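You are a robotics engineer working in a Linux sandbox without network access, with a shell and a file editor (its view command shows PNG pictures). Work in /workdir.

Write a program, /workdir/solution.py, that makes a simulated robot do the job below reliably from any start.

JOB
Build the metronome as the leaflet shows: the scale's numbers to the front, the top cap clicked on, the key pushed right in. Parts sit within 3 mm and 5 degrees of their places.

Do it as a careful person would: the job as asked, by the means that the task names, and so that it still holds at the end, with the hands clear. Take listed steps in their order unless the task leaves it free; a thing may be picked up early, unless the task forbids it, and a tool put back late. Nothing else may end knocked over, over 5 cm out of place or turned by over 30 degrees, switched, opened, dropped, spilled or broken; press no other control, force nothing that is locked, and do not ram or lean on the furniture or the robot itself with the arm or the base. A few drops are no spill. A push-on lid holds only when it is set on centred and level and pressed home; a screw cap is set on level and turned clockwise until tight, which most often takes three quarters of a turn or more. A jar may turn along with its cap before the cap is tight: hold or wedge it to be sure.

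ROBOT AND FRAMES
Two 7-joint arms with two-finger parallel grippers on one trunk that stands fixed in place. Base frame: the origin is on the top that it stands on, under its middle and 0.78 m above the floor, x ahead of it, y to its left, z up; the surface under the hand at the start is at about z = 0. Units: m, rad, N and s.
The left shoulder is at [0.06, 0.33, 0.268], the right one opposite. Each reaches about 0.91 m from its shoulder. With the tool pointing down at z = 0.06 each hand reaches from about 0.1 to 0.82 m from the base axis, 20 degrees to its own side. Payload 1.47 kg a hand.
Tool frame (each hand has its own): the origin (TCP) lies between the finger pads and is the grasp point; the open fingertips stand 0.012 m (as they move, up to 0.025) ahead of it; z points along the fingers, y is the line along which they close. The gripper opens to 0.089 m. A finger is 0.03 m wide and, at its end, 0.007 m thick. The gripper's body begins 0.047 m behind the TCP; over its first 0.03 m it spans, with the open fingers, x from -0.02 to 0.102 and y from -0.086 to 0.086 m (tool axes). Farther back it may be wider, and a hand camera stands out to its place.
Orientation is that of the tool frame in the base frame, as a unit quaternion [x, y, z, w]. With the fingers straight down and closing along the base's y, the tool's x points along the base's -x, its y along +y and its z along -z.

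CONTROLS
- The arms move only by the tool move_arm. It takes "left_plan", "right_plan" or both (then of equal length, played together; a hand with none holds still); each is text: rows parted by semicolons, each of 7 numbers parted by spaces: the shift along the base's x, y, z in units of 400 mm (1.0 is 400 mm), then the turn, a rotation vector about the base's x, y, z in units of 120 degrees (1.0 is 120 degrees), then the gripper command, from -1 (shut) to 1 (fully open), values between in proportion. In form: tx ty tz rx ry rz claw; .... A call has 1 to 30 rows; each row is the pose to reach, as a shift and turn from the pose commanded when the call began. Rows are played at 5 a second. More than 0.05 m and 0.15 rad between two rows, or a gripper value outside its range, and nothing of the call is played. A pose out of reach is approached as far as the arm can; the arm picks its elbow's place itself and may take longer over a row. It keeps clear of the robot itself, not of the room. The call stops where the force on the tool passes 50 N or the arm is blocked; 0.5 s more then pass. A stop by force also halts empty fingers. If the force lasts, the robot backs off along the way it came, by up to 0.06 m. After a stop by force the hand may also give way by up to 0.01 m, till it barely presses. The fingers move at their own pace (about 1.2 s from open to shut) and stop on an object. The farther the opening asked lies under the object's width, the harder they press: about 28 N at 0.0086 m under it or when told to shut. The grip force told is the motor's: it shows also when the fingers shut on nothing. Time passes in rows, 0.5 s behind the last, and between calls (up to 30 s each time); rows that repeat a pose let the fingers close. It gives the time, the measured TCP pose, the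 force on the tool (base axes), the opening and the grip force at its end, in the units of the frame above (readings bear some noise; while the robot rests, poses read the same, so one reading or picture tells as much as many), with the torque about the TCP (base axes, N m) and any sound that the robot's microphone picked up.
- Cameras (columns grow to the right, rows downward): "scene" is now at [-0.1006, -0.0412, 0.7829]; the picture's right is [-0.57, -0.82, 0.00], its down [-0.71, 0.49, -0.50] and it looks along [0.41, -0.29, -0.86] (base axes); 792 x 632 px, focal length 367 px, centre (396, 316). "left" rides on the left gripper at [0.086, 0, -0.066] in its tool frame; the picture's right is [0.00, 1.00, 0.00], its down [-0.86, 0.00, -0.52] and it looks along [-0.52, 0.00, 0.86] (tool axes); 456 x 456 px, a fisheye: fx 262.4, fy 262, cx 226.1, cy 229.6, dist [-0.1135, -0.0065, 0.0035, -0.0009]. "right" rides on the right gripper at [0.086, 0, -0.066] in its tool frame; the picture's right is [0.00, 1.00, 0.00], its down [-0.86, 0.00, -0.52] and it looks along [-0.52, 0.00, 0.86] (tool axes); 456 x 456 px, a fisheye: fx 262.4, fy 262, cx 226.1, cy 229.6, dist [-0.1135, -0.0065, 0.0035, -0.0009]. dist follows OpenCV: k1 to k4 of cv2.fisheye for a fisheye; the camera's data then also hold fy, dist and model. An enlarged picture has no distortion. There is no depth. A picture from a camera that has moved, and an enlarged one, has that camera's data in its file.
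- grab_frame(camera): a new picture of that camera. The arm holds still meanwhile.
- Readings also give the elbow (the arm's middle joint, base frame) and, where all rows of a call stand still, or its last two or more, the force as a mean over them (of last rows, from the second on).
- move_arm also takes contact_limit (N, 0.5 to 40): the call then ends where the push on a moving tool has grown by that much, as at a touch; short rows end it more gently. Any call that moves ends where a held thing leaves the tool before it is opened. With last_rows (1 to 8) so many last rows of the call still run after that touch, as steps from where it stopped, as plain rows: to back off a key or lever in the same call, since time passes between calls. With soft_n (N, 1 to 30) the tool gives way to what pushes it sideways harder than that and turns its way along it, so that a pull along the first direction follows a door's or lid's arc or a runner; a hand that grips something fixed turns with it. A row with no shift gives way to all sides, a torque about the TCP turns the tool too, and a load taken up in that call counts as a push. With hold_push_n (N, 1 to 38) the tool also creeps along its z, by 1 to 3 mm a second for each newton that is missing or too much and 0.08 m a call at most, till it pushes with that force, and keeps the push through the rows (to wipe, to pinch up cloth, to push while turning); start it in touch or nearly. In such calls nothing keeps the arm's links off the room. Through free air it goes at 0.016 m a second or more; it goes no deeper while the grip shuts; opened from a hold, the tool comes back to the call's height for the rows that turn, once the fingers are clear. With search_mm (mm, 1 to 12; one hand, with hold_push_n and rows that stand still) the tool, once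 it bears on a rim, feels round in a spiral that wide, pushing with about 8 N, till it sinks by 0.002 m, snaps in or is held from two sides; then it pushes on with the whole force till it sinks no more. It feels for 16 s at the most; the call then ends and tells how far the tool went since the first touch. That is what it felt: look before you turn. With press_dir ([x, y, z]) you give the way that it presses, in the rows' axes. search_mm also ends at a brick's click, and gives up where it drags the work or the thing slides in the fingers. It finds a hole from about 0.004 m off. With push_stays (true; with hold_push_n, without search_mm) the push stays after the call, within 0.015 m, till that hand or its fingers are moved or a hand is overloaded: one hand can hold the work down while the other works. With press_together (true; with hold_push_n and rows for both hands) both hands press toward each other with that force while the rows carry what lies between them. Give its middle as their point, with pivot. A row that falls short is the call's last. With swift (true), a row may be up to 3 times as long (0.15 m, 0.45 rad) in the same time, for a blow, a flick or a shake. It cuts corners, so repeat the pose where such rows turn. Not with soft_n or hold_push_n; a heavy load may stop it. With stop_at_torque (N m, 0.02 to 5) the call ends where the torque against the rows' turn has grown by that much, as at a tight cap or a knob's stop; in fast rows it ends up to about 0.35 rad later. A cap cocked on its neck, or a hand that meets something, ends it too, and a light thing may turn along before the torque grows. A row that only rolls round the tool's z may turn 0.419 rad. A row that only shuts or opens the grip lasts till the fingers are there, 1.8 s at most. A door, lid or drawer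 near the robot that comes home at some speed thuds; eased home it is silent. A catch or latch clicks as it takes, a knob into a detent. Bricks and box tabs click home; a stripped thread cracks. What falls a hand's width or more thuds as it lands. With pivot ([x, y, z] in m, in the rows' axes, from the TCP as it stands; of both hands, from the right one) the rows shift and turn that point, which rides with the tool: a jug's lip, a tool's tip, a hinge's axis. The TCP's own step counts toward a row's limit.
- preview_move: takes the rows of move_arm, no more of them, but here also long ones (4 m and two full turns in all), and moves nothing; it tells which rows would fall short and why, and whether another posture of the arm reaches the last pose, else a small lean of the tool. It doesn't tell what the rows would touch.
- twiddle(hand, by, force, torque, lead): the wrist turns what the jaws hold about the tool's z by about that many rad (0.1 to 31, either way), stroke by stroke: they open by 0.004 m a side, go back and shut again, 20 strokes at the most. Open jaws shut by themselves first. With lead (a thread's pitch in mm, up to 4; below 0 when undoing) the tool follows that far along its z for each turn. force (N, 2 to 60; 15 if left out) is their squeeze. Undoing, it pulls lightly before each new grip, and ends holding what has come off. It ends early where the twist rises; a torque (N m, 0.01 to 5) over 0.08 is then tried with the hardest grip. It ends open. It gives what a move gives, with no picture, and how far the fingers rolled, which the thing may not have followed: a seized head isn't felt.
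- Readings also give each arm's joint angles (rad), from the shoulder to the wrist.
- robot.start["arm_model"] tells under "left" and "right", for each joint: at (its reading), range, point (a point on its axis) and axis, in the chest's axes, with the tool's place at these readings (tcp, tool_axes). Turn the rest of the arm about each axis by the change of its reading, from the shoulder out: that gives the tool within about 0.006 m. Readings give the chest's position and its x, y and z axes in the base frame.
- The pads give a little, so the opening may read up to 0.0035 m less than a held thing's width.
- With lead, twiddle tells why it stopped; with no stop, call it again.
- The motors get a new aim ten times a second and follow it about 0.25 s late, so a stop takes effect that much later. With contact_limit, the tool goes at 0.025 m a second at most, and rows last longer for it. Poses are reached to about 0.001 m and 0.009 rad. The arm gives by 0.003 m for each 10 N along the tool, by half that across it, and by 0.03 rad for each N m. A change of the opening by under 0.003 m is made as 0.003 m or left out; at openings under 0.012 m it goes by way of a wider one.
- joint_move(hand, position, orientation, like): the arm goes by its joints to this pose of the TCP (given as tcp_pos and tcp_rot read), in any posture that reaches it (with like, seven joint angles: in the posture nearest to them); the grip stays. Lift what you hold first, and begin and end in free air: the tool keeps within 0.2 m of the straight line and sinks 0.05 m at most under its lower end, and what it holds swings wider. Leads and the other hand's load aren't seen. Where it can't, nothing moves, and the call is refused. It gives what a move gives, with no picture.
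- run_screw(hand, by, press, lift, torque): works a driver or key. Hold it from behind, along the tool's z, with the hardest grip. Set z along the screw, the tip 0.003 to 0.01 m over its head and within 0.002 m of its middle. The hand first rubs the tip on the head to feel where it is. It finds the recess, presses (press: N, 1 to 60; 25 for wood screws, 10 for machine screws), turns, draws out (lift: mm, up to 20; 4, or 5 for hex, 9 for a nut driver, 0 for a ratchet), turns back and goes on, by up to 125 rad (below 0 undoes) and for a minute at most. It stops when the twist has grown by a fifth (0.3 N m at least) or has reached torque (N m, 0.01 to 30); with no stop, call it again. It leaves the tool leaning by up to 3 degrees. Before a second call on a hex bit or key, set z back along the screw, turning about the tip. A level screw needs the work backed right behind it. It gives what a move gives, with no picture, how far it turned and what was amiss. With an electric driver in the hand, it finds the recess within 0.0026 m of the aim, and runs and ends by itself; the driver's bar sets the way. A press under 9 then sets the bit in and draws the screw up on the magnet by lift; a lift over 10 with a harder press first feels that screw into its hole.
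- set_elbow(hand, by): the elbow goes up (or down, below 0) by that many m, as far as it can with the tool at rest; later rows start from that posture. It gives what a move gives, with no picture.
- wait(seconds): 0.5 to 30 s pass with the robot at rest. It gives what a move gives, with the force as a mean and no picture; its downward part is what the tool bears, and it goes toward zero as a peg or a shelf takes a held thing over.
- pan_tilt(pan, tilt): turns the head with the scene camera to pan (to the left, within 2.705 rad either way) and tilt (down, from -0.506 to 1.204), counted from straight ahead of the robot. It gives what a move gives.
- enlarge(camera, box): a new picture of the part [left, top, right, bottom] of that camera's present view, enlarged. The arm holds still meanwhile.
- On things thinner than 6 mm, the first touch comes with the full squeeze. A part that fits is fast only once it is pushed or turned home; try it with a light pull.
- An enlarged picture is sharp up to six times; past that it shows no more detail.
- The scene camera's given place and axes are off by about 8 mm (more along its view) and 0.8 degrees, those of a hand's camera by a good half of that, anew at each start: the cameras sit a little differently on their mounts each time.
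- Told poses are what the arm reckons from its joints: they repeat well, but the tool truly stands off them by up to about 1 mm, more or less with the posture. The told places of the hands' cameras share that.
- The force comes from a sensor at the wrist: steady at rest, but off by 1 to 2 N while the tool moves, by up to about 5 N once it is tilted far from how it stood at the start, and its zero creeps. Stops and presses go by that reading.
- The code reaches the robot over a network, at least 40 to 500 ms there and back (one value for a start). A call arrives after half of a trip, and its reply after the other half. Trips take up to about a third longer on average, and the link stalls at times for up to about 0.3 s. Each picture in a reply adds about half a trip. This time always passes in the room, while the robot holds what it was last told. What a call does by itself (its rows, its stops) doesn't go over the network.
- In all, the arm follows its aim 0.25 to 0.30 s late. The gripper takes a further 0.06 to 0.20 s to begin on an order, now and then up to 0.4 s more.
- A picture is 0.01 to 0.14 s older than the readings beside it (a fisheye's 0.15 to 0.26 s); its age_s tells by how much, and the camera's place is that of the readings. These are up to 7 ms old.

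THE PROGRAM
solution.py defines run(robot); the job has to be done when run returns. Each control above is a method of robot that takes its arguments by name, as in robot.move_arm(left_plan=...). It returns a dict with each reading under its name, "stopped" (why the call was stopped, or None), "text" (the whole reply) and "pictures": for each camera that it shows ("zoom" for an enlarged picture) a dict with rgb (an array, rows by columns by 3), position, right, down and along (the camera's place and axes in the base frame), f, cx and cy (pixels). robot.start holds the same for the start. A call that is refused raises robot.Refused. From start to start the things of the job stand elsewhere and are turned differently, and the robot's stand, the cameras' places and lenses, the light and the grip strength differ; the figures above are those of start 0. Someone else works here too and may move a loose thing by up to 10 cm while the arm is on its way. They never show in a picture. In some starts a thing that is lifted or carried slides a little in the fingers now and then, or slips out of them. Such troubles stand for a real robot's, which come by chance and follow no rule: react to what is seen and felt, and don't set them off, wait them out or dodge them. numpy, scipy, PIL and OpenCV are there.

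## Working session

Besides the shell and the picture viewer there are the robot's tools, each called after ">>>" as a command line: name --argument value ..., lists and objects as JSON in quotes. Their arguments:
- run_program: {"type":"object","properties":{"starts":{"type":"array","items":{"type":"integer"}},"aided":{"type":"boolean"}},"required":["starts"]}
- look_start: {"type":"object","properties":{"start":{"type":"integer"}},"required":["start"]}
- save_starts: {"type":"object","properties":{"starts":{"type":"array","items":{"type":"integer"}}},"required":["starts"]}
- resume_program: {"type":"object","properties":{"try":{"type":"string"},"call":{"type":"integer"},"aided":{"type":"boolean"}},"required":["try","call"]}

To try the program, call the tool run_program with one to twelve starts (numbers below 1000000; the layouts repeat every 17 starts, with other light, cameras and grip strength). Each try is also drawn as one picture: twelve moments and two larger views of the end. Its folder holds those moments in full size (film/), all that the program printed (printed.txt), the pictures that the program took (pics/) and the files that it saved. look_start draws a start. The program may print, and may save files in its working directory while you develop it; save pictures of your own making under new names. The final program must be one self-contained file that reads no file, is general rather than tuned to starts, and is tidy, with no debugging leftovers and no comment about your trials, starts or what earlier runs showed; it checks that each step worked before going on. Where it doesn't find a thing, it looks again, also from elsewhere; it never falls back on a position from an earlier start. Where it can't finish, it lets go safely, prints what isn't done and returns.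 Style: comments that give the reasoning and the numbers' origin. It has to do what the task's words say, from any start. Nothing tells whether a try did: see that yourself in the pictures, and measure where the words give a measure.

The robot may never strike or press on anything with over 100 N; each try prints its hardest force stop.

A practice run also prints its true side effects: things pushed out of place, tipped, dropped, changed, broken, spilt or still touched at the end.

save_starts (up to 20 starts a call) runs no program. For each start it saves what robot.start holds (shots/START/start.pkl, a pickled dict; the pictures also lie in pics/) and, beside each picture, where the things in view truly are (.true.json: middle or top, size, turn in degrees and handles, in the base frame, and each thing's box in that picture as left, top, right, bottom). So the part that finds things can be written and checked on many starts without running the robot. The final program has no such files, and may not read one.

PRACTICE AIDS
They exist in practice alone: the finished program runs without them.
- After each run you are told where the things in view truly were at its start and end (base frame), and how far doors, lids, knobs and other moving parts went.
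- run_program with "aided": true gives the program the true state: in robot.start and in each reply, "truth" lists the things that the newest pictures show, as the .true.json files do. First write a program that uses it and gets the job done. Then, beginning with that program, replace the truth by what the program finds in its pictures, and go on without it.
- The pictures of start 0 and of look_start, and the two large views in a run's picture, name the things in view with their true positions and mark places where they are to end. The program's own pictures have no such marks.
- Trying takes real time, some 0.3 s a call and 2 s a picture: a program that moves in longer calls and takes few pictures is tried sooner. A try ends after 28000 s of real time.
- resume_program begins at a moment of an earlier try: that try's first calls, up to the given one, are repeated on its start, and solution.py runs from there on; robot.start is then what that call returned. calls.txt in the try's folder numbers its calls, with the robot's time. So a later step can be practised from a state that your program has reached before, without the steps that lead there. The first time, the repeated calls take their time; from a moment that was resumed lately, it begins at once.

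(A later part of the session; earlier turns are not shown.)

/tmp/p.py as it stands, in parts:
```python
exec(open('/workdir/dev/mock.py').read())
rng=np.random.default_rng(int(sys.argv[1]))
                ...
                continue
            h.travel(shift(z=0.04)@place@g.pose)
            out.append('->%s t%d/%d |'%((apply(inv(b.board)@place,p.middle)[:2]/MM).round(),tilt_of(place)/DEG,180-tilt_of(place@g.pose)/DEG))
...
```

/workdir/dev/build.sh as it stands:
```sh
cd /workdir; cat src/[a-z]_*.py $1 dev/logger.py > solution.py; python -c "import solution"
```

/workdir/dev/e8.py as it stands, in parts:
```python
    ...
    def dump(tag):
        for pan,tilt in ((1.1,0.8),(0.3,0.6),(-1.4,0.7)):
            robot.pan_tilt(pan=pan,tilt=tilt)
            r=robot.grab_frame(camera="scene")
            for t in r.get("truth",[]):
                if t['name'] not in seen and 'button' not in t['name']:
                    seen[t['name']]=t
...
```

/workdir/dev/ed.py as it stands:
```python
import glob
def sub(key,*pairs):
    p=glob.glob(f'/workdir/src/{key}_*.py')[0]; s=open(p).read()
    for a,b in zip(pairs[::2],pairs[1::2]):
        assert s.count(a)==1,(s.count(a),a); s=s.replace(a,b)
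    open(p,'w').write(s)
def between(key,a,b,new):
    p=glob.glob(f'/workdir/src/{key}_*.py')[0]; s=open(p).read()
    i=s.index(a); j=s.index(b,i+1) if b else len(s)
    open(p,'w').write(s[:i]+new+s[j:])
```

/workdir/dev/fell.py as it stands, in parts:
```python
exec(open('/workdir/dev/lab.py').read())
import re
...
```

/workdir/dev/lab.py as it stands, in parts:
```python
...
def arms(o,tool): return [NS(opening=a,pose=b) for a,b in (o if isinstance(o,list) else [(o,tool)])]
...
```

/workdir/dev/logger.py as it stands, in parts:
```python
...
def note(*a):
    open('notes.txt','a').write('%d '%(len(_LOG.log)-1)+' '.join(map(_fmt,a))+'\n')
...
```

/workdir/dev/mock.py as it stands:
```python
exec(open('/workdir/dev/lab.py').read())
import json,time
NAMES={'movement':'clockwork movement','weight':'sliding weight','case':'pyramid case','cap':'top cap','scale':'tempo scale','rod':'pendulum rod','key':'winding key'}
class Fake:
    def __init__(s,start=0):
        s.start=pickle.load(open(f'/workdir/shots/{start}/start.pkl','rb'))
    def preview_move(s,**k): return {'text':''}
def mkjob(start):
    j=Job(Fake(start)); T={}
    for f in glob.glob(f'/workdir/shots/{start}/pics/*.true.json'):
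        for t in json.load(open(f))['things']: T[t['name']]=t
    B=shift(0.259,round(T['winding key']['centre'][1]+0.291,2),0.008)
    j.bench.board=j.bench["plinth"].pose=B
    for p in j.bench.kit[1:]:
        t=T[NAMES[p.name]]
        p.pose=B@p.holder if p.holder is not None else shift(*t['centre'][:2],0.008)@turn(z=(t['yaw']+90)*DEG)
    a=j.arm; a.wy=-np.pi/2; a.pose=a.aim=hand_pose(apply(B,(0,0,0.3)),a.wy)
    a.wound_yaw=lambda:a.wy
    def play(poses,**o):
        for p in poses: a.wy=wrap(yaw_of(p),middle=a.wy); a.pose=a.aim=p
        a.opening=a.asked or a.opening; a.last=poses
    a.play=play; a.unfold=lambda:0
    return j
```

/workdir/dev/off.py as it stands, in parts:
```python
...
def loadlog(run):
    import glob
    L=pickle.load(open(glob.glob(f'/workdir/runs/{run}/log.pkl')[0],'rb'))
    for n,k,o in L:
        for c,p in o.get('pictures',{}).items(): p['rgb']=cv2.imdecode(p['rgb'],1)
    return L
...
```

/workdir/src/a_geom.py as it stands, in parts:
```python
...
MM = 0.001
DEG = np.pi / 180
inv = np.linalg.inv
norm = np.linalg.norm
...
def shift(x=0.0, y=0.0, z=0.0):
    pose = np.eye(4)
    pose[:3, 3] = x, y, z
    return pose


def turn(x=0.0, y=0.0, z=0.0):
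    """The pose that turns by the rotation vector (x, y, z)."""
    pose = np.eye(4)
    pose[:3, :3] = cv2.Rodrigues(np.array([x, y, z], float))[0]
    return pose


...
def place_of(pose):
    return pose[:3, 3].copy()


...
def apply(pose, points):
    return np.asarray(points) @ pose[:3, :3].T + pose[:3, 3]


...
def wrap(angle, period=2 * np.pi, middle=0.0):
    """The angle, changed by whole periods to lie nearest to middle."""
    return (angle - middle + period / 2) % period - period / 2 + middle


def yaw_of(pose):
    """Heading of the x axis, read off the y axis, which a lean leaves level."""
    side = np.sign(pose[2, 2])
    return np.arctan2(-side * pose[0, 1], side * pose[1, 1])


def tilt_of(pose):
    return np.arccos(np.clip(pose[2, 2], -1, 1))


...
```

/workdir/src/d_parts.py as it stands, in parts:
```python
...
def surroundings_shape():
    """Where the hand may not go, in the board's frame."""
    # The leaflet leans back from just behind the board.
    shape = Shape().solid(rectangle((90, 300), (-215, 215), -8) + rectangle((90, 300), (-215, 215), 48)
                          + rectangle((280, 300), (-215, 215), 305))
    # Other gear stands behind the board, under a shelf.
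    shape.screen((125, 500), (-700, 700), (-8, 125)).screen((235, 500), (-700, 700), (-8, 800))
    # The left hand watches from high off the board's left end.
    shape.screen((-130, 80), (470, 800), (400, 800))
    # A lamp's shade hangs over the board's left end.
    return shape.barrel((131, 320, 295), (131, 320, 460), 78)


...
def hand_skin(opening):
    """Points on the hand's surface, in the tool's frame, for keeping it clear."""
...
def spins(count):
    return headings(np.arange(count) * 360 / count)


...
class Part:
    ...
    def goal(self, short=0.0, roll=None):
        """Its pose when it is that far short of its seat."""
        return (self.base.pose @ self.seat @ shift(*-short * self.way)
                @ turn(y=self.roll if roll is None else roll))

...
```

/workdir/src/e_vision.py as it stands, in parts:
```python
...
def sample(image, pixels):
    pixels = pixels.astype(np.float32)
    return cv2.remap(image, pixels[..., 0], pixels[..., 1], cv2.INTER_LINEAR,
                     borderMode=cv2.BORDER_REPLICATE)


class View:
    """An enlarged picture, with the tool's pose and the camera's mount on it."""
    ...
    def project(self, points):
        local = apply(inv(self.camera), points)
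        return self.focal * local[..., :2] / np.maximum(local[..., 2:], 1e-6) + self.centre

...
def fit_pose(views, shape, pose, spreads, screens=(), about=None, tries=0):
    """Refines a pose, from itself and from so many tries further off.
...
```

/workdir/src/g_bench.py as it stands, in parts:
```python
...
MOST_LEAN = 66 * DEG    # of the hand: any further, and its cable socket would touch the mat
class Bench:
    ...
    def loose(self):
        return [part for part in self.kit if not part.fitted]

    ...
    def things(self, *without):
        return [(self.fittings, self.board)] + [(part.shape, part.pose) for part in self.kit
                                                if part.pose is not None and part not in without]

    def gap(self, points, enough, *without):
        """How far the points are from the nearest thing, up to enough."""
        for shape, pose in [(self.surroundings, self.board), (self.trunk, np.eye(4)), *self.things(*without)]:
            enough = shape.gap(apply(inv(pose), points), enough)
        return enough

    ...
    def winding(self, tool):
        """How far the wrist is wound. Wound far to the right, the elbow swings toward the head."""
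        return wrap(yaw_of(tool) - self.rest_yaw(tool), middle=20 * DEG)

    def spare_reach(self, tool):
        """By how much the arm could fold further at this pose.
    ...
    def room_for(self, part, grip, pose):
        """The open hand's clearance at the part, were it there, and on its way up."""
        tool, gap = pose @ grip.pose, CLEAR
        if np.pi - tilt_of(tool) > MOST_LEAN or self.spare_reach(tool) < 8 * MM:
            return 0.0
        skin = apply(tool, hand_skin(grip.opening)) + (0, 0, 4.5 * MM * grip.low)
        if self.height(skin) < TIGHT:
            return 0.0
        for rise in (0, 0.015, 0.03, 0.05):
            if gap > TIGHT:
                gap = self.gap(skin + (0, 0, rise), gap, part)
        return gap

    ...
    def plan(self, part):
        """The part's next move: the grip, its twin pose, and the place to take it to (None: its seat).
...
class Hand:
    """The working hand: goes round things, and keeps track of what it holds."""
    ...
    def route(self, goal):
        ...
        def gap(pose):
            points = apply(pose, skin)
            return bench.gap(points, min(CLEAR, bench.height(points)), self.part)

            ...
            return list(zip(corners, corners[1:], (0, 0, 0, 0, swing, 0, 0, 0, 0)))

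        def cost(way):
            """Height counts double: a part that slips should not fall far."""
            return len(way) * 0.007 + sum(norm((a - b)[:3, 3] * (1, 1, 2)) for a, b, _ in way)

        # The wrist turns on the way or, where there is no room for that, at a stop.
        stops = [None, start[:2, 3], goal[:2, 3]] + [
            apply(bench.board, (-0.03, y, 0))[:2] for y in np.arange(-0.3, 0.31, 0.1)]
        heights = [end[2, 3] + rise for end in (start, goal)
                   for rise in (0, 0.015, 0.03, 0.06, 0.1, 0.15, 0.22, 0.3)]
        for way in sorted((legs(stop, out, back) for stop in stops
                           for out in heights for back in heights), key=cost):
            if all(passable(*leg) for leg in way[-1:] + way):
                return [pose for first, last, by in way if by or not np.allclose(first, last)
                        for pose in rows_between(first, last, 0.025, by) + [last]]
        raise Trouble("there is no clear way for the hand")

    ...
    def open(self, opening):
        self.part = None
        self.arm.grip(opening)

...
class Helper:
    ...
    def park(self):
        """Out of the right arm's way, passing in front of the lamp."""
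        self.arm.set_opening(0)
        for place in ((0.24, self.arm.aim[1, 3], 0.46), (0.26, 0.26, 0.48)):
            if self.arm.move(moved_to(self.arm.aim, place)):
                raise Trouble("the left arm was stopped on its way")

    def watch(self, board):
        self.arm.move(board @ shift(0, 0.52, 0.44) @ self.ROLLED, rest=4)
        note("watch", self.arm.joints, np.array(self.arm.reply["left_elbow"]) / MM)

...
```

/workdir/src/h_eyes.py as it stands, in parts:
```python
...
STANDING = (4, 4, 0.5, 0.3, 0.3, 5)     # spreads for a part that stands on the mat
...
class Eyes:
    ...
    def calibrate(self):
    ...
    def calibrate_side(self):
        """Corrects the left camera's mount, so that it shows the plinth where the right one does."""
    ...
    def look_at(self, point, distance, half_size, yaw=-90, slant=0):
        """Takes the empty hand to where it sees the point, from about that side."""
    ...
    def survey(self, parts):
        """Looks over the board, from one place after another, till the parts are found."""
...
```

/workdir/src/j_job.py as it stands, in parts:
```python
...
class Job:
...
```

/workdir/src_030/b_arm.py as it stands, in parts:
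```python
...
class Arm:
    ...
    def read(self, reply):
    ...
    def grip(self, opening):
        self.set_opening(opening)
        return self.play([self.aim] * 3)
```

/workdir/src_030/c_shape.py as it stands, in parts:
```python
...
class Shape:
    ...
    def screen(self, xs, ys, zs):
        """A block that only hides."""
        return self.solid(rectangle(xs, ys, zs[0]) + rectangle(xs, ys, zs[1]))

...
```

View /tmp/m.png

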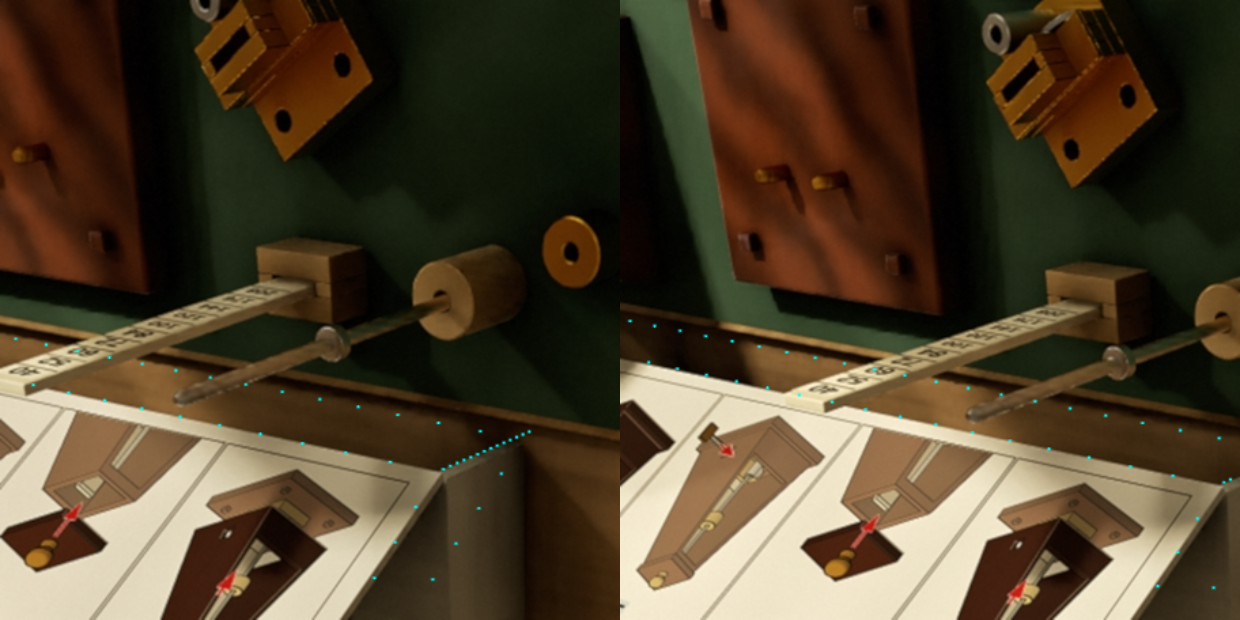

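```bash
cd /workdir && cat > /tmp/e.py <<'E'
exec(open('/workdir/dev/ed.py').read())
sub('d','''    # Other gear stands behind the board, under a shelf.
    shape.screen((125, 500), (-700, 700), (-8, 125)).screen((235, 500), (-700, 700), (-8, 800))
''','''    # Other gear stands behind the board, closest at its right end, and under a shelf.
    shape.screen((125, 500), (-700, -215), (-8, 125)).screen((200, 500), (215, 700), (-8, 125))
    shape.screen((235, 500), (-700, 700), (-8, 800))
''')
E
python /tmp/e.py; cp /tmp/p.py dev/p.py; (timeout 560 python dev/p.py 1 scale rod > /tmp/o1 2>&1 & timeout 560 python dev/p.py 2 rod scale > /tmp/o2 2>&1; wait); cat /tmp/o1 /tmp/o2; grep hunt runs/033_start6/notes.txt | head -4;  grep print runs/033_start6/notes.txt | head -4
```

```text
scale [-26. 152.] t90 [ 0 -6 65]-90 t0 ->[-40. 180.] t90/0 | [  0  -2 138]-45L t45 ->[ 47. 134.] t0/45 | [  0   0 112]0 t0 seat 12s
scale [-13. 173.] t90 the hand can't get at the scale 3s
scale [  5. 136.] t90 [  0  -6 110]90 t0 ->[-40. 180.] t90/0 | [  0  -2 138]45L t45 ->[ 47. 134.] t0/45 | [  0   0 112]0 t0 seat 8s
scale [-28. 157.] t90 [  2   0 110]90L t0 ->[-10. 220.] t90/0 | [  2   0 138]-28L t61 ->[ 47. 134.] t0/28 | [  0   0 112]0 t0 seat 12s
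scale [-42. 125.] t90 [ 0 -6 65]90 t0 ->[-40. 180.] t90/0 | [  0  -2 138]-45L t45 ->[ 47. 134.] t0/45 | [  0   0 112]0 t0 seat 17s
rod [ 65. 203.] t90 [  2   0 135]90L t0 ->[-10. 220.] t90/0 | [  2   0 138]45L t45 ->[ 41. 205.] t0/45 | [  0   0 114]0 t0 seat 23s
rod [-48. 245.] t90 [  2   0 135]90L t0 ->[-40. 260.] t90/0 | [  2   0 138]45L t45 there is no clear way for the hand 13s
rod [-54. 186.] t90 [ -2   0 138]-45L t45 ->[ 41. 205.] t0/45 | there is no clear way for the hand 11s
rod [ 43. 244.] t90 there is no clear way for the hand 36s
rod [ -2. 232.] t90 [  2   0 135]90L t0 ->[-10. 220.] t90/0 | [  2   0 138]45L t45 ->[ 41. 205.] t0/45 | [  0   0 114]0 t0 seat 20s
rod [-28. 218.] t90 there is no clear way for the hand 50s
rod [ 14. 204.] t90 there is no clear way for the hand 42s
rod [-32. 192.] t90 [  2   0 110]90L t0 ->[-40. 180.] t90/0 | [ -2   0 138]-45L t45 there is no clear way for the hand 26s
rod [-49. 154.] t90 [ 2  0 35]90L t0 ->[-40. 260.] t90/0 | [  2   0 138]45L t45 there is no clear way for the hand 13s
rod [  2. 232.] t90 [ 2  0 65]90L t0 ->[-10. 220.] t90/0 | [  2   0 120]45L t45 ->[ 41. 205.] t0/45 | [  0   0 114]0 t0 seat 16s
scale [-25. 237.] t90 [  0  -2 138]45L t45 ->[ 47. 134.] t0/45 | [  0   0 112]0 t0 seat 9s
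scale [ 13. 227.] t90 [  2   0 135]90L t0 ->[-10. 220.] t90/0 | [  2   0 138]-28L t61 ->[ 47. 134.] t0/28 | [  0   0 112]0 t0 seat 9s
scale [ -0. 198.] t90 [ 0 -2 65]90L t0 ->[-40. 180.] t90/0 | [  0  -2 138]45L t45 ->[ 47. 134.] t0/45 | [  0   0 112]0 t0 seat 9s
scale [ 16. 166.] t90 [ 2  0 35]-90L t0 ->[-40. 180.] t90/0 | [  2   0 138]-28L t61 ->[ 47. 134.] t0/28 | [  0   0 112]0 t0 seat 10s
scale [-38. 197.] t90 [  0  -6 135]90 t0 ->[-40. 180.] t90/0 | [  0  -2 138]-45L t45 ->[ 47. 134.] t0/45 | [  0   0 112]0 t0 seat 12s
102 hunt scale [333.9 -115.9 10.0] [336.6 -90.4 9.5] 90.03 0.76
144 hunt scale [332.5 -115.8 10.0] [336.4 -90.4 9.6] 89.92 0.75
186 hunt scale [334.1 -115.5 10.0] [336.4 -90.3 10.2] 89.46 0.76
229 hunt scale [333.9 -112.9 10.0] [336.4 -90.5 10.3] 90.35 0.73
111 print 19.22 0.17
111 print 0 0.17
111 print 0 0.06
111 print 19.78 0.06
```

```bash
cd /workdir && python - <<'E'
s=open('dev/p.py').read()
s=s.replace("rng=np","""_r=Hand.route
def rt(s,goal):
    try: return _r(s,goal)
    except Trouble:
        b=s.bench
        for e in (s.arm.aim,goal): print('   ',six(inv(b.board)@e)[:3],'fingers',e[:3,2],'x',e[:3,0],'wind %d'%(b.winding(e)/DEG),'reach',[int(b.spare_reach(shift(z=z)@e)/MM) for z in(0,.03,.06,.1,.15,.22)],'gap',[int(b.gap(apply(shift(z=z)@e,hand_skin(s.arm.asked)),.03,s.part)/MM) for z in(0,.03,.06,.1,.15,.22)])
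        raise
Hand.route=rt
rng=np""",1)
open('dev/p.py','w').write(s)
E
(timeout 560 python dev/p.py 3 rod > /tmp/o1 2>&1 & timeout 560 python dev/p.py 2 rod > /tmp/o2 2>&1; wait); cat /tmp/o1 /tmp/o2
```

```text
    [ -5.85 279.12  60.99] fingers [-0.35 -0.61 -0.71] x [ 0.35  0.61 -0.71] wind 14 reach [343, 346, 351, 359, 375, 403] gap [20, 8, -2, -12, -38, -42]
    [ 15.51 204.6  184.78] fingers [ 0.71 -0.   -0.71] x [0.71 0.   0.71] wind -37 reach [40, 55, 73, 100, 137, 195] gap [8, 8, 8, 8, 8, 8]
rod [-37. 216.] t90 [  2   0 135]90L t0 ->[-40. 220.] t90/0 | [  2   0 138]45L t45 there is no clear way for the hand 14s
rod [-57. 154.] t90 [ -2   0 138]-35L t56 ->[ 41. 205.] t0/35 | [  0   0 114]0 t0 seat 16s
    [  0.   0. 300.] fingers [-0. -0. -1.] x [ 0. -1.  0.] wind -94 reach [178, 206, 234, 272, 319, 387] gap [30, 30, 30, 30, 30, 30]
    [-97.75 308.14  56.45] fingers [ 0.19 -0.7  -0.68] x [ 0.51 -0.52  0.68] wind -118 reach [316, 317, 321, 329, 344, 371] gap [5, 5, 5, 5, -15, -23]
rod [-70. 245.] t90 there is no clear way for the hand 69s
    [ -5.85 279.12  60.99] fingers [-0.35 -0.61 -0.71] x [ 0.35  0.61 -0.71] wind 18 reach [301, 304, 309, 319, 336, 367] gap [20, 8, -2, -12, -38, -42]
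    [ 41.5  178.61 184.78] fingers [ 0.    0.71 -0.71] x [-0.    0.71  0.71] wind 64 reach [57, 72, 90, 116, 153, 209] gap [30, 30, 30, 30, 30, 30]
rod [-26. 232.] t90 [  2   0 110]90L t0 ->[-40. 220.] t90/0 | [  2   0 138]45L t45 there is no clear way for the hand 17s
    [ 23.12 222.98 166.78] fingers [ 0.5  -0.5  -0.71] x [-0.5   0.5  -0.71] wind 96 reach [190, 199, 211, 230, 257, 300] gap [22, 14, 11, 1, 1, 1]
    [ 34.74 202.79 193.  ] fingers [ 0. -0. -1.] x [0.97 0.26 0.  ] wind -19 reach [171, 189, 210, 239, 277, 335] gap [11, -3, -3, -3, -3, 1]
rod [-28. 206.] t90 [ -2   0 120]-45L t46 ->[ 41. 205.] t0/45 | there is no clear way for the hand 14s
    [  0.   0. 300.] fingers [-0. -0. -1.] x [ 0. -1.  0.] wind -94 reach [178, 206, 234, 272, 320, 388] gap [30, 30, 30, 30, 30, 30]
    [ 26.44 267.28  54.85] fingers [-0.57 -0.61 -0.55] x [-0.59 -0.17  0.79] wind 175 reach [394, 394, 397, 402, 413, 436] gap [9, 9, 9, -13, -44, -77]
rod [-28. 218.] t90 there is no clear way for the hand 53s
    [  0.   0. 300.] fingers [-0. -0. -1.] x [ 0. -1.  0.] wind -94 reach [178, 206, 234, 272, 319, 387] gap [30, 30, 30, 30, 30, 30]
    [ 31.28 269.91  63.88] fingers [-0.18 -0.68 -0.71] x [ 0.18  0.68 -0.71] wind 34 reach [345, 348, 353, 361, 376, 404] gap [26, 14, 1, -14, -51, -57]
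rod [ 14. 204.] t90 there is no clear way for the hand 41s
    [-39.99 248.28  60.99] fingers [-0.   -0.71 -0.71] x [-0.   -0.71  0.71] wind -137 reach [280, 283, 288, 298, 314, 345] gap [30, 30, 30, 28, 1, -13]
    [ 23.12 222.98 184.78] fingers [ 0.5  -0.5  -0.71] x [-0.5   0.5  -0.71] wind 96 reach [195, 206, 219, 239, 268, 313] gap [17, 12, 9, 9, 9, 9]
rod [-32. 192.] t90 [  2   0 110]90L t0 ->[-40. 180.] t90/0 | [ -2   0 138]-45L t45 there is no clear way for the hand 29s
    [ -5.85 319.12  60.99] fingers [-0.35 -0.61 -0.71] x [ 0.35  0.61 -0.71] wind 11 reach [378, 380, 384, 393, 407, 434] gap [30, 30, 21, 1, -22, -27]
    [ 15.51 204.6  184.78] fingers [ 0.71 -0.   -0.71] x [0.71 0.   0.71] wind -37 reach [40, 55, 73, 100, 137, 195] gap [8, 8, 8, 8, 8, 8]
rod [-49. 154.] t90 [ 2  0 35]90L t0 ->[-40. 260.] t90/0 | [  2   0 138]45L t45 there is no clear way for the hand 13s
rod [  2. 232.] t90 [ 2  0 65]90L t0 ->[-10. 220.] t90/0 | [  2   0 120]45L t45 ->[ 41. 205.] t0/45 | [  0   0 114]0 t0 seat 15s
```

```bash
cd /workdir && cat > /tmp/e.py <<'E'
exec(open('/workdir/dev/ed.py').read())
sub('g','''        for rise in (0, 0.015, 0.03, 0.05):
''','''        # A leaning hand must not end up under the lamp.
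        for rise in (0, 0.015, 0.03, 0.05) + (0.12, 0.2) * grip.makeshift:
''')
E
python /tmp/e.py; sed -i 's/h.travel(shift(z=0.04)@place@g.pose)/h.travel(shift(z=0.04)@place@g.pose); p.pose=place; j.arm.play([j.over(p,place@g.pose)])/' dev/p.py
(timeout 570 python dev/p.py 3 rod scale weight > /tmp/o1 2>&1 & timeout 570 python dev/p.py 2 rod rod cap > /tmp/o2 2>&1; wait); cat /tmp/o1 /tmp/o2 | cut -c1-200 | grep -v seat; cat /tmp/o1 /tmp/o2 | grep -c seat
```

```text
    [ 23.12 222.98 206.89] fingers [ 0.5  -0.5  -0.71] x [-0.5   0.5  -0.71] wind 96 reach [203, 216, 230, 251, 281, 328] gap [12, 7, 1, 1, 1, 1]
    [ 34.74 202.79 193.  ] fingers [ 0. -0. -1.] x [0.97 0.26 0.  ] wind -19 reach [171, 189, 210, 239, 277, 335] gap [11, -3, -3, -3, -3, 1]
rod [-28. 206.] t90 [ -2   0 120]-45L t46 ->[ 41. 205.] t0/45 | there is no clear way for the hand 13s
scale [ 26. 219.] t90 the hand can't get at the scale 0s
scale [-15. 162.] t90 the hand can't get at the scale 0s
scale [-41. 225.] t90 the hand can't get at the scale 5s
    [  0.   0. 300.] fingers [-0. -0. -1.] x [ 0. -1.  0.] wind -94 reach [178, 206, 234, 272, 319, 387] gap [30, 30, 30, 30, 30, 30]
    [-27.34 241.58  61.29] fingers [-0.55 -0.67 -0.5 ] x [-0.32 -0.39  0.87] wind 185 reach [354, 354, 356, 362, 373, 397] gap [23, 22, 4, -16, -38, -48]
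weight [-40. 226.] t90 there is no clear way for the hand 54s
weight [-28. 164.] t90 the hand can't get at the weight 55s
    [ 23.12 222.98 206.89] fingers [ 0.5  -0.5  -0.71] x [-0.5   0.5  -0.71] wind 96 reach [203, 216, 230, 251, 281, 328] gap [12, 7, 1, 1, 1, 1]
    [ 34.74 202.79 193.  ] fingers [ 0. -0. -1.] x [0.97 0.26 0.  ] wind -19 reach [171, 190, 210, 239, 278, 335] gap [11, -3, -3, -3, -3, 1]
rod [-49. 154.] t90 [ 2  0 35]90L t0 ->[-40. 260.] t90/0 | [ -2   0 120]-45L t45 ->[ 41. 205.] t0/45 | there is no clear way for the hand 25s
    [ 23.12 222.98 206.89] fingers [ 0.5  -0.5  -0.71] x [-0.5   0.5  -0.71] wind 96 reach [203, 216, 230, 251, 281, 328] gap [12, 7, 1, 1, 1, 1]
    [ 34.74 202.79 193.  ] fingers [ 0. -0. -1.] x [0.97 0.26 0.  ] wind -19 reach [171, 190, 210, 239, 278, 336] gap [11, -3, -3, -3, -3, 1]
rod [-55.  98.] t90 [ -2   0 138]-45L t45 ->[ 41. 205.] t0/45 | there is no clear way for the hand 34s
    [  0.   0. 300.] fingers [-0. -0. -1.] x [ 0. -1.  0.] wind -94 reach [178, 206, 234, 272, 320, 387] gap [30, 30, 30, 30, 30, 30]
    [-54.95 202.25  54.85] fingers [ 0.82  0.14 -0.55] x [0.47 0.39 0.79] wind -25 reach [0, -8, -11, -7, 9, 49] gap [13, 13, 13, 13, 13, 13]
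rod [ 16. 221.] t90 there is no clear way for the hand 4s
cap [ 47. -97.] t140 the hand can't get at the cap 1s
20
```

```bash
cd /workdir && cat > /tmp/e.py <<'E'
exec(open('/workdir/dev/ed.py').read())
sub('g','''            apply(bench.board, (-0.03, y, 0))[:2] for y in np.arange(-0.3, 0.31, 0.1)]
''','''            apply(bench.board, (x, y, 0))[:2] for x, end in ((-0.03, 0.3), (0.03, 0.15))
            for y in np.arange(-end, end + 0.01, 0.1)]
''','''        if np.pi - tilt_of(tool) > MOST_LEAN or self.spare_reach(tool) < 8 * MM:
''','''        if np.pi - tilt_of(tool) > MOST_LEAN or min(
                self.spare_reach(shift(z=rise) @ tool) for rise in (0, 0.05, 0.1)) < 8 * MM:
''')
E
python /tmp/e.py
(timeout 570 python dev/p.py 3 rod weight > /tmp/o1 2>&1 & timeout 570 python dev/p.py 2 rod rod key > /tmp/o2 2>&1; wait); cat /tmp/o1 /tmp/o2 | cut -c1-200 | grep -v seat; cat /tmp/o1 /tmp/o2 | grep -c seat
cat > /tmp/q.py <<'E'
exec(open('/workdir/dev/mock.py').read())
for s in range(17):
    j=mkjob(s); b=j.bench; out=[]
    for p in b.kit[1:]:
        try:
            g,p.pose,place=b.plan(p); out.append('%s %d%s'%(p.name[:3],p.grips.index(g),'' if place is None else ' via'))
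        except Trouble as e: out.append(str(e))
        p.fitted=True; p.pose=p.goal()
    print(s,*out)
E
cp /tmp/q.py dev/q.py; python dev/q.py
```

```text
weight [53. 97.] t90 the hand can't get at the weight 0s
weight [  9. 148.] t90 the hand can't get at the weight 0s
key [  -6. -233.] t0 the hand can't get at the key 9s
key [ -13. -113.] t0 the hand can't get at the key 10s
key [ 47. -97.] t0 the hand can't get at the key 9s
20
0 mov 0 sca 1 rod 0 wei 0 cas 0 cap 18 key 0
1 mov 0 sca 1 rod 0 wei 0 cas 0 cap 8 key 0
2 mov 0 sca 1 rod 0 wei 6 cas 0 cap 38 key 0
3 mov 19 sca 0 rod 0 wei 0 cas 0 cap 8 key 0
4 mov 0 sca 1 rod 0 wei 0 cas 0 cap 8 key 0
5 mov 19 sca 0 rod 0 wei 6 cas 0 cap 14 key 0
6 mov 37 sca 1 rod 0 wei 0 cas 0 cap 8 key 0
7 mov 3 sca 1 rod 0 wei 18 via cas 0 cap 8 key 0
8 mov 1 via sca 1 rod 0 wei 0 cas 0 cap 15 key 0
9 mov 47 via sca 1 rod 0 wei 0 cas 0 cap 8 key 0
10 mov 3 sca 1 rod 0 wei 0 cas 0 cap 16 key 0
11 mov 15 sca 1 rod 0 wei 0 cas 0 cap 9 key 0
12 mov 0 sca 1 rod 0 wei 0 cas 0 cap 8 key 0
13 mov 0 sca 1 rod 0 wei 0 cas 0 cap 8 key 0
14 mov 12 via sca 1 rod 0 wei 0 cas 1 cap 8 key 0
15 mov 30 sca 1 rod 0 wei 0 cas 1 cap 8 key 0
16 mov 28 sca 1 rod 0 wei 6 cas 0 cap 8 key 0
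```

```bash
cd /workdir && cat > dev/capdata.py <<'E'
exec(open('/workdir/dev/lab.py').read())
out=[]
for d in sorted(glob.glob('/workdir/runs/02[2-9]*')+glob.glob('/workdir/runs/03[0234-9]*')):
    r=d.split('/')[-1]
    try:
        L=loadlog(r); F=pickle.load(open(d+'/fits.pkl','rb'))
    except Exception as e: continue
    for f in F:
        if f['shape']!='cap' or len(f['views'])!=1 or f['out'][0][2,3]>0.012 or f['tries']!=3: continue
        c,tool,m,o=f['views'][0]
        t=[t for t in L[c][2].get('truth',[]) if t['name']=='top cap']
        if not t or t[0]['tilt']>3 or (out and out[-1][:2]==(r,c)) or norm(place_of(f['out'][0])[:2]-t[0]['centre'][:2])>0.004: continue
        P=f['out'][0]; k=round(wrap((t[0]['yaw']+90)*DEG-yaw_of(P))/(90*DEG))
        out.append((r,c,L[c][2]['pictures']['zoom'],tool,m,o,P@turn(z=k*90*DEG),f['screens']))
pickle.dump(out,open('/tmp/caps.pkl','wb')); print(len(out))
E
python dev/capdata.py; cat > /tmp/v.py <<'E'
exec(open('/workdir/dev/lab.py').read())
D=pickle.load(open('/tmp/caps.pkl','rb')); ims=[]
g=np.stack(np.meshgrid(np.linspace(-30,30,150),np.linspace(-30,30,150),10.2),-1)[:,:,0]*MM
for r,c,p,tool,m,o,P,sc in D[:48]:
    v=View(p,tool,m,arms(o,tool)); im=sample(v.rgb,v.project(apply(P,g)))
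    im=np.clip(im*(120/np.median(im[20:130,20:130,0])),0,255).astype(np.uint8)
    cv2.putText(im,r[:3]+'_'+r[9:],(0,10),0,0.35,(255,255,0)); ims.append(im)
cv2.imwrite('/tmp/m.png',np.vstack([np.hstack(ims[i:i+8]) for i in range(0,48,8)])[...,::-1])
E
python /tmp/v.py
```

```text
70
```

View /tmp/m.png

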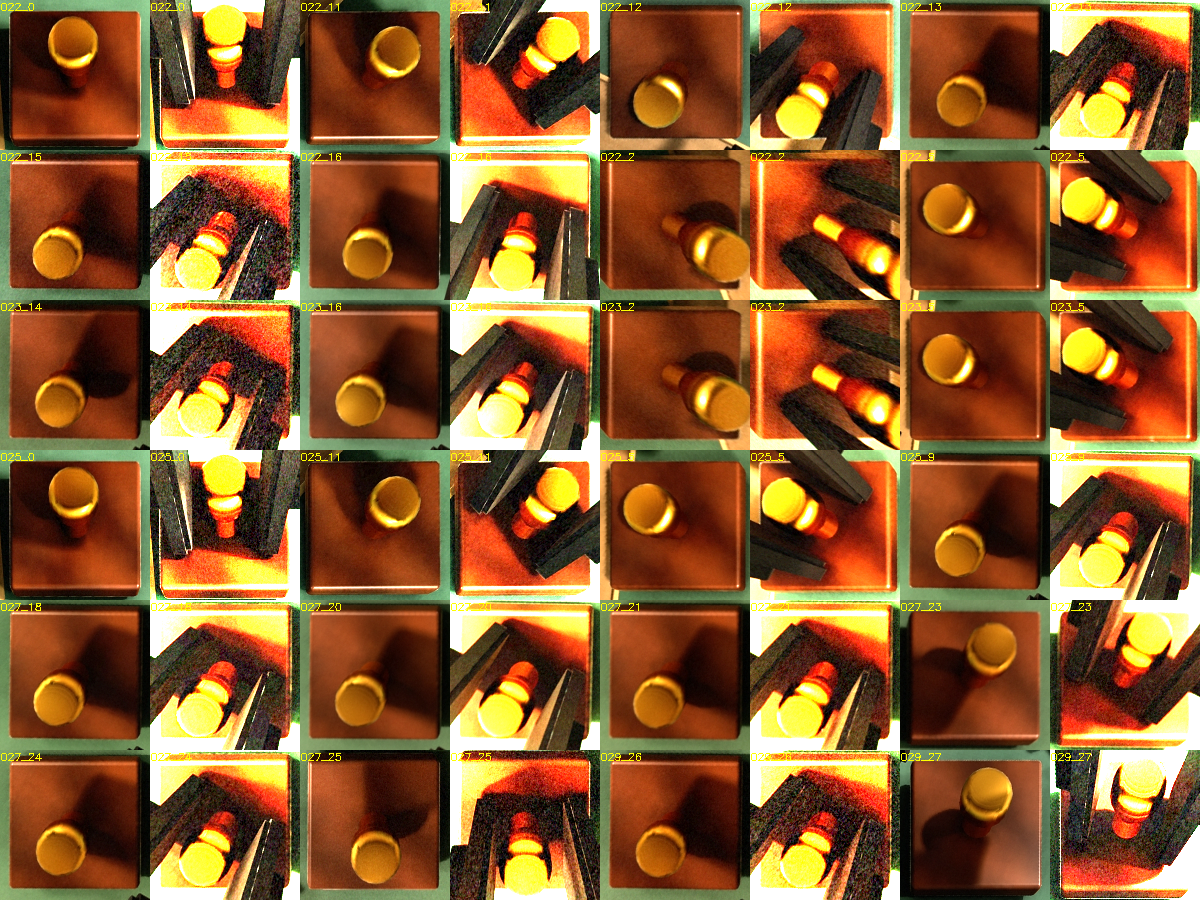

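```bash
cd /workdir && cat > /tmp/v.py <<'E'
exec(open('/workdir/dev/lab.py').read())
D=pickle.load(open('/tmp/caps.pkl','rb')); ims=[]; R=[]
us=np.arange(22,32,0.1)
for r,c,p,tool,m,o,P,sc in D:
    v=View(p,tool,m,arms(o,tool))
    if tool[2,3]<0.06: continue
    row=[];st=[]
    for spin in spins(4):
        Q=P@spin
        g=np.stack(np.meshgrid(us,np.arange(-20,20,0.4),7),-1)[:,:,0]*MM
        im=sample(v.rgb,v.project(apply(Q,g))).astype(float); pr=im.mean(0)
        ch=(pr[:,0]-pr[:,1])/(pr[:,0]+pr[:,1])
        d=-np.gradient(ch); d=cv2.GaussianBlur(d,(0,0),1.5).ravel(); i=d.argmax(); w=np.maximum(d-d[i]/2,0)*(abs(us-us[i])<1); u=(w@us)/w.sum()
        e=apply(inv(Q),place_of(v.camera))/MM; t=(e[0]-26)/(e[2]-7)
        row+=[u,t]; st.append(np.repeat(pr[None],8,0))
    R.append(row); ims.append(np.vstack(st))
    print(r,np.array(row))
R=np.array(R); np.save('/tmp/R.npy',R)
ims=[cv2.resize(np.clip(np.sqrt(i/255)*300,0,255).astype(np.uint8),(200,96),interpolation=0) for i in ims]; ims+=[ims[0]*0]*6
cv2.imwrite('/tmp/m.png',np.vstack([np.hstack(ims[i:i+6]) for i in range(0,36,6)])[...,::-1])
U=R[:,::2];T=R[:,1::2]; sg=np.array([1,-1,1,-1])
A=np.stack([np.abs(T)@sg,(np.hypot(1,T)-1)@sg,np.ones(len(R))],1); x=np.linalg.lstsq(A,U@sg)[0]; print(x, U@sg-A[:,:2]@x[:2])
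E
python /tmp/v.py | tail -16
```

```text
027_start25 [26.53 -0.26 28.86 -0.95 27.55 -0.17 27.1   0.52]
029_start26 [25.98  0.12 28.29 -0.83 27.83 -0.52 27.    0.42]
029_start27 [28.46 -0.47 26.95  0.48 25.63  0.02 28.85 -0.92]
029_start28 [28.19 -0.69 23.69  0.27 25.74  0.27 27.2  -0.69]
029_start29 [26.69  0.14 27.94 -0.81 28.65 -0.56 26.76  0.39]
029_start30 [25.96  0.16 28.47 -0.88 28.14 -0.6  27.01  0.45]
029_start31 [25.73 -0.03 28.47 -0.9  27.98 -0.39 27.05  0.48]
030_start26 [25.96  0.1  28.28 -0.83 27.84 -0.51 27.02  0.42]
030_start27 [28.46 -0.47 26.93  0.48 25.61  0.03 28.93 -0.92]
030_start32 [25.97  0.16 28.07 -0.78 27.94 -0.56 26.85  0.39]
030_start33 [26.15  0.15 28.23 -0.8  27.98 -0.57 26.94  0.38]
033_start1 [26.11  0.15 28.25 -0.83 28.05 -0.59 26.97  0.39]
033_start2 [30.14 -1.25 28.8  -0.9  28.16  0.71 25.15  0.35]
033_start7 [25.9   0.11 28.56 -0.84 27.98 -0.57 26.76  0.38]
[-0.3   8.44  0.85] [1.63 0.11 1.35 0.6  0.3  1.41 0.97 1.07 0.65 0.58 0.9  1.07 1.62 0.07 1.13 0.46 0.42 0.33 0.29 0.15 0.64 1.69 0.43 1.07 3.02 2.19 0.57 1.12 0.5  1.04 0.41 0.41 0.49
 0.98 0.26]
```

```bash
cd /workdir && cat > /tmp/x.py <<'E'

def run(robot):
    job=Job(robot); b=job.bench
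    job.helper.park(); job.eyes.calibrate(); job.helper.watch(b.board); job.eyes.calibrate_side()
    job.eyes.survey(b.loose()); cap=b['cap']
    for yaw in (-90,0):
        v=job.eyes.look_at(place_of(cap.pose),0.3,0.04,yaw)
        cap.pose,s=fit_pose([v],cap.shape,cap.pose,STANDING,b.things(cap),tries=2); note('cap',cap.pose,s)
E
sh dev/build.sh /tmp/x.py
```

```text
(no output)
```

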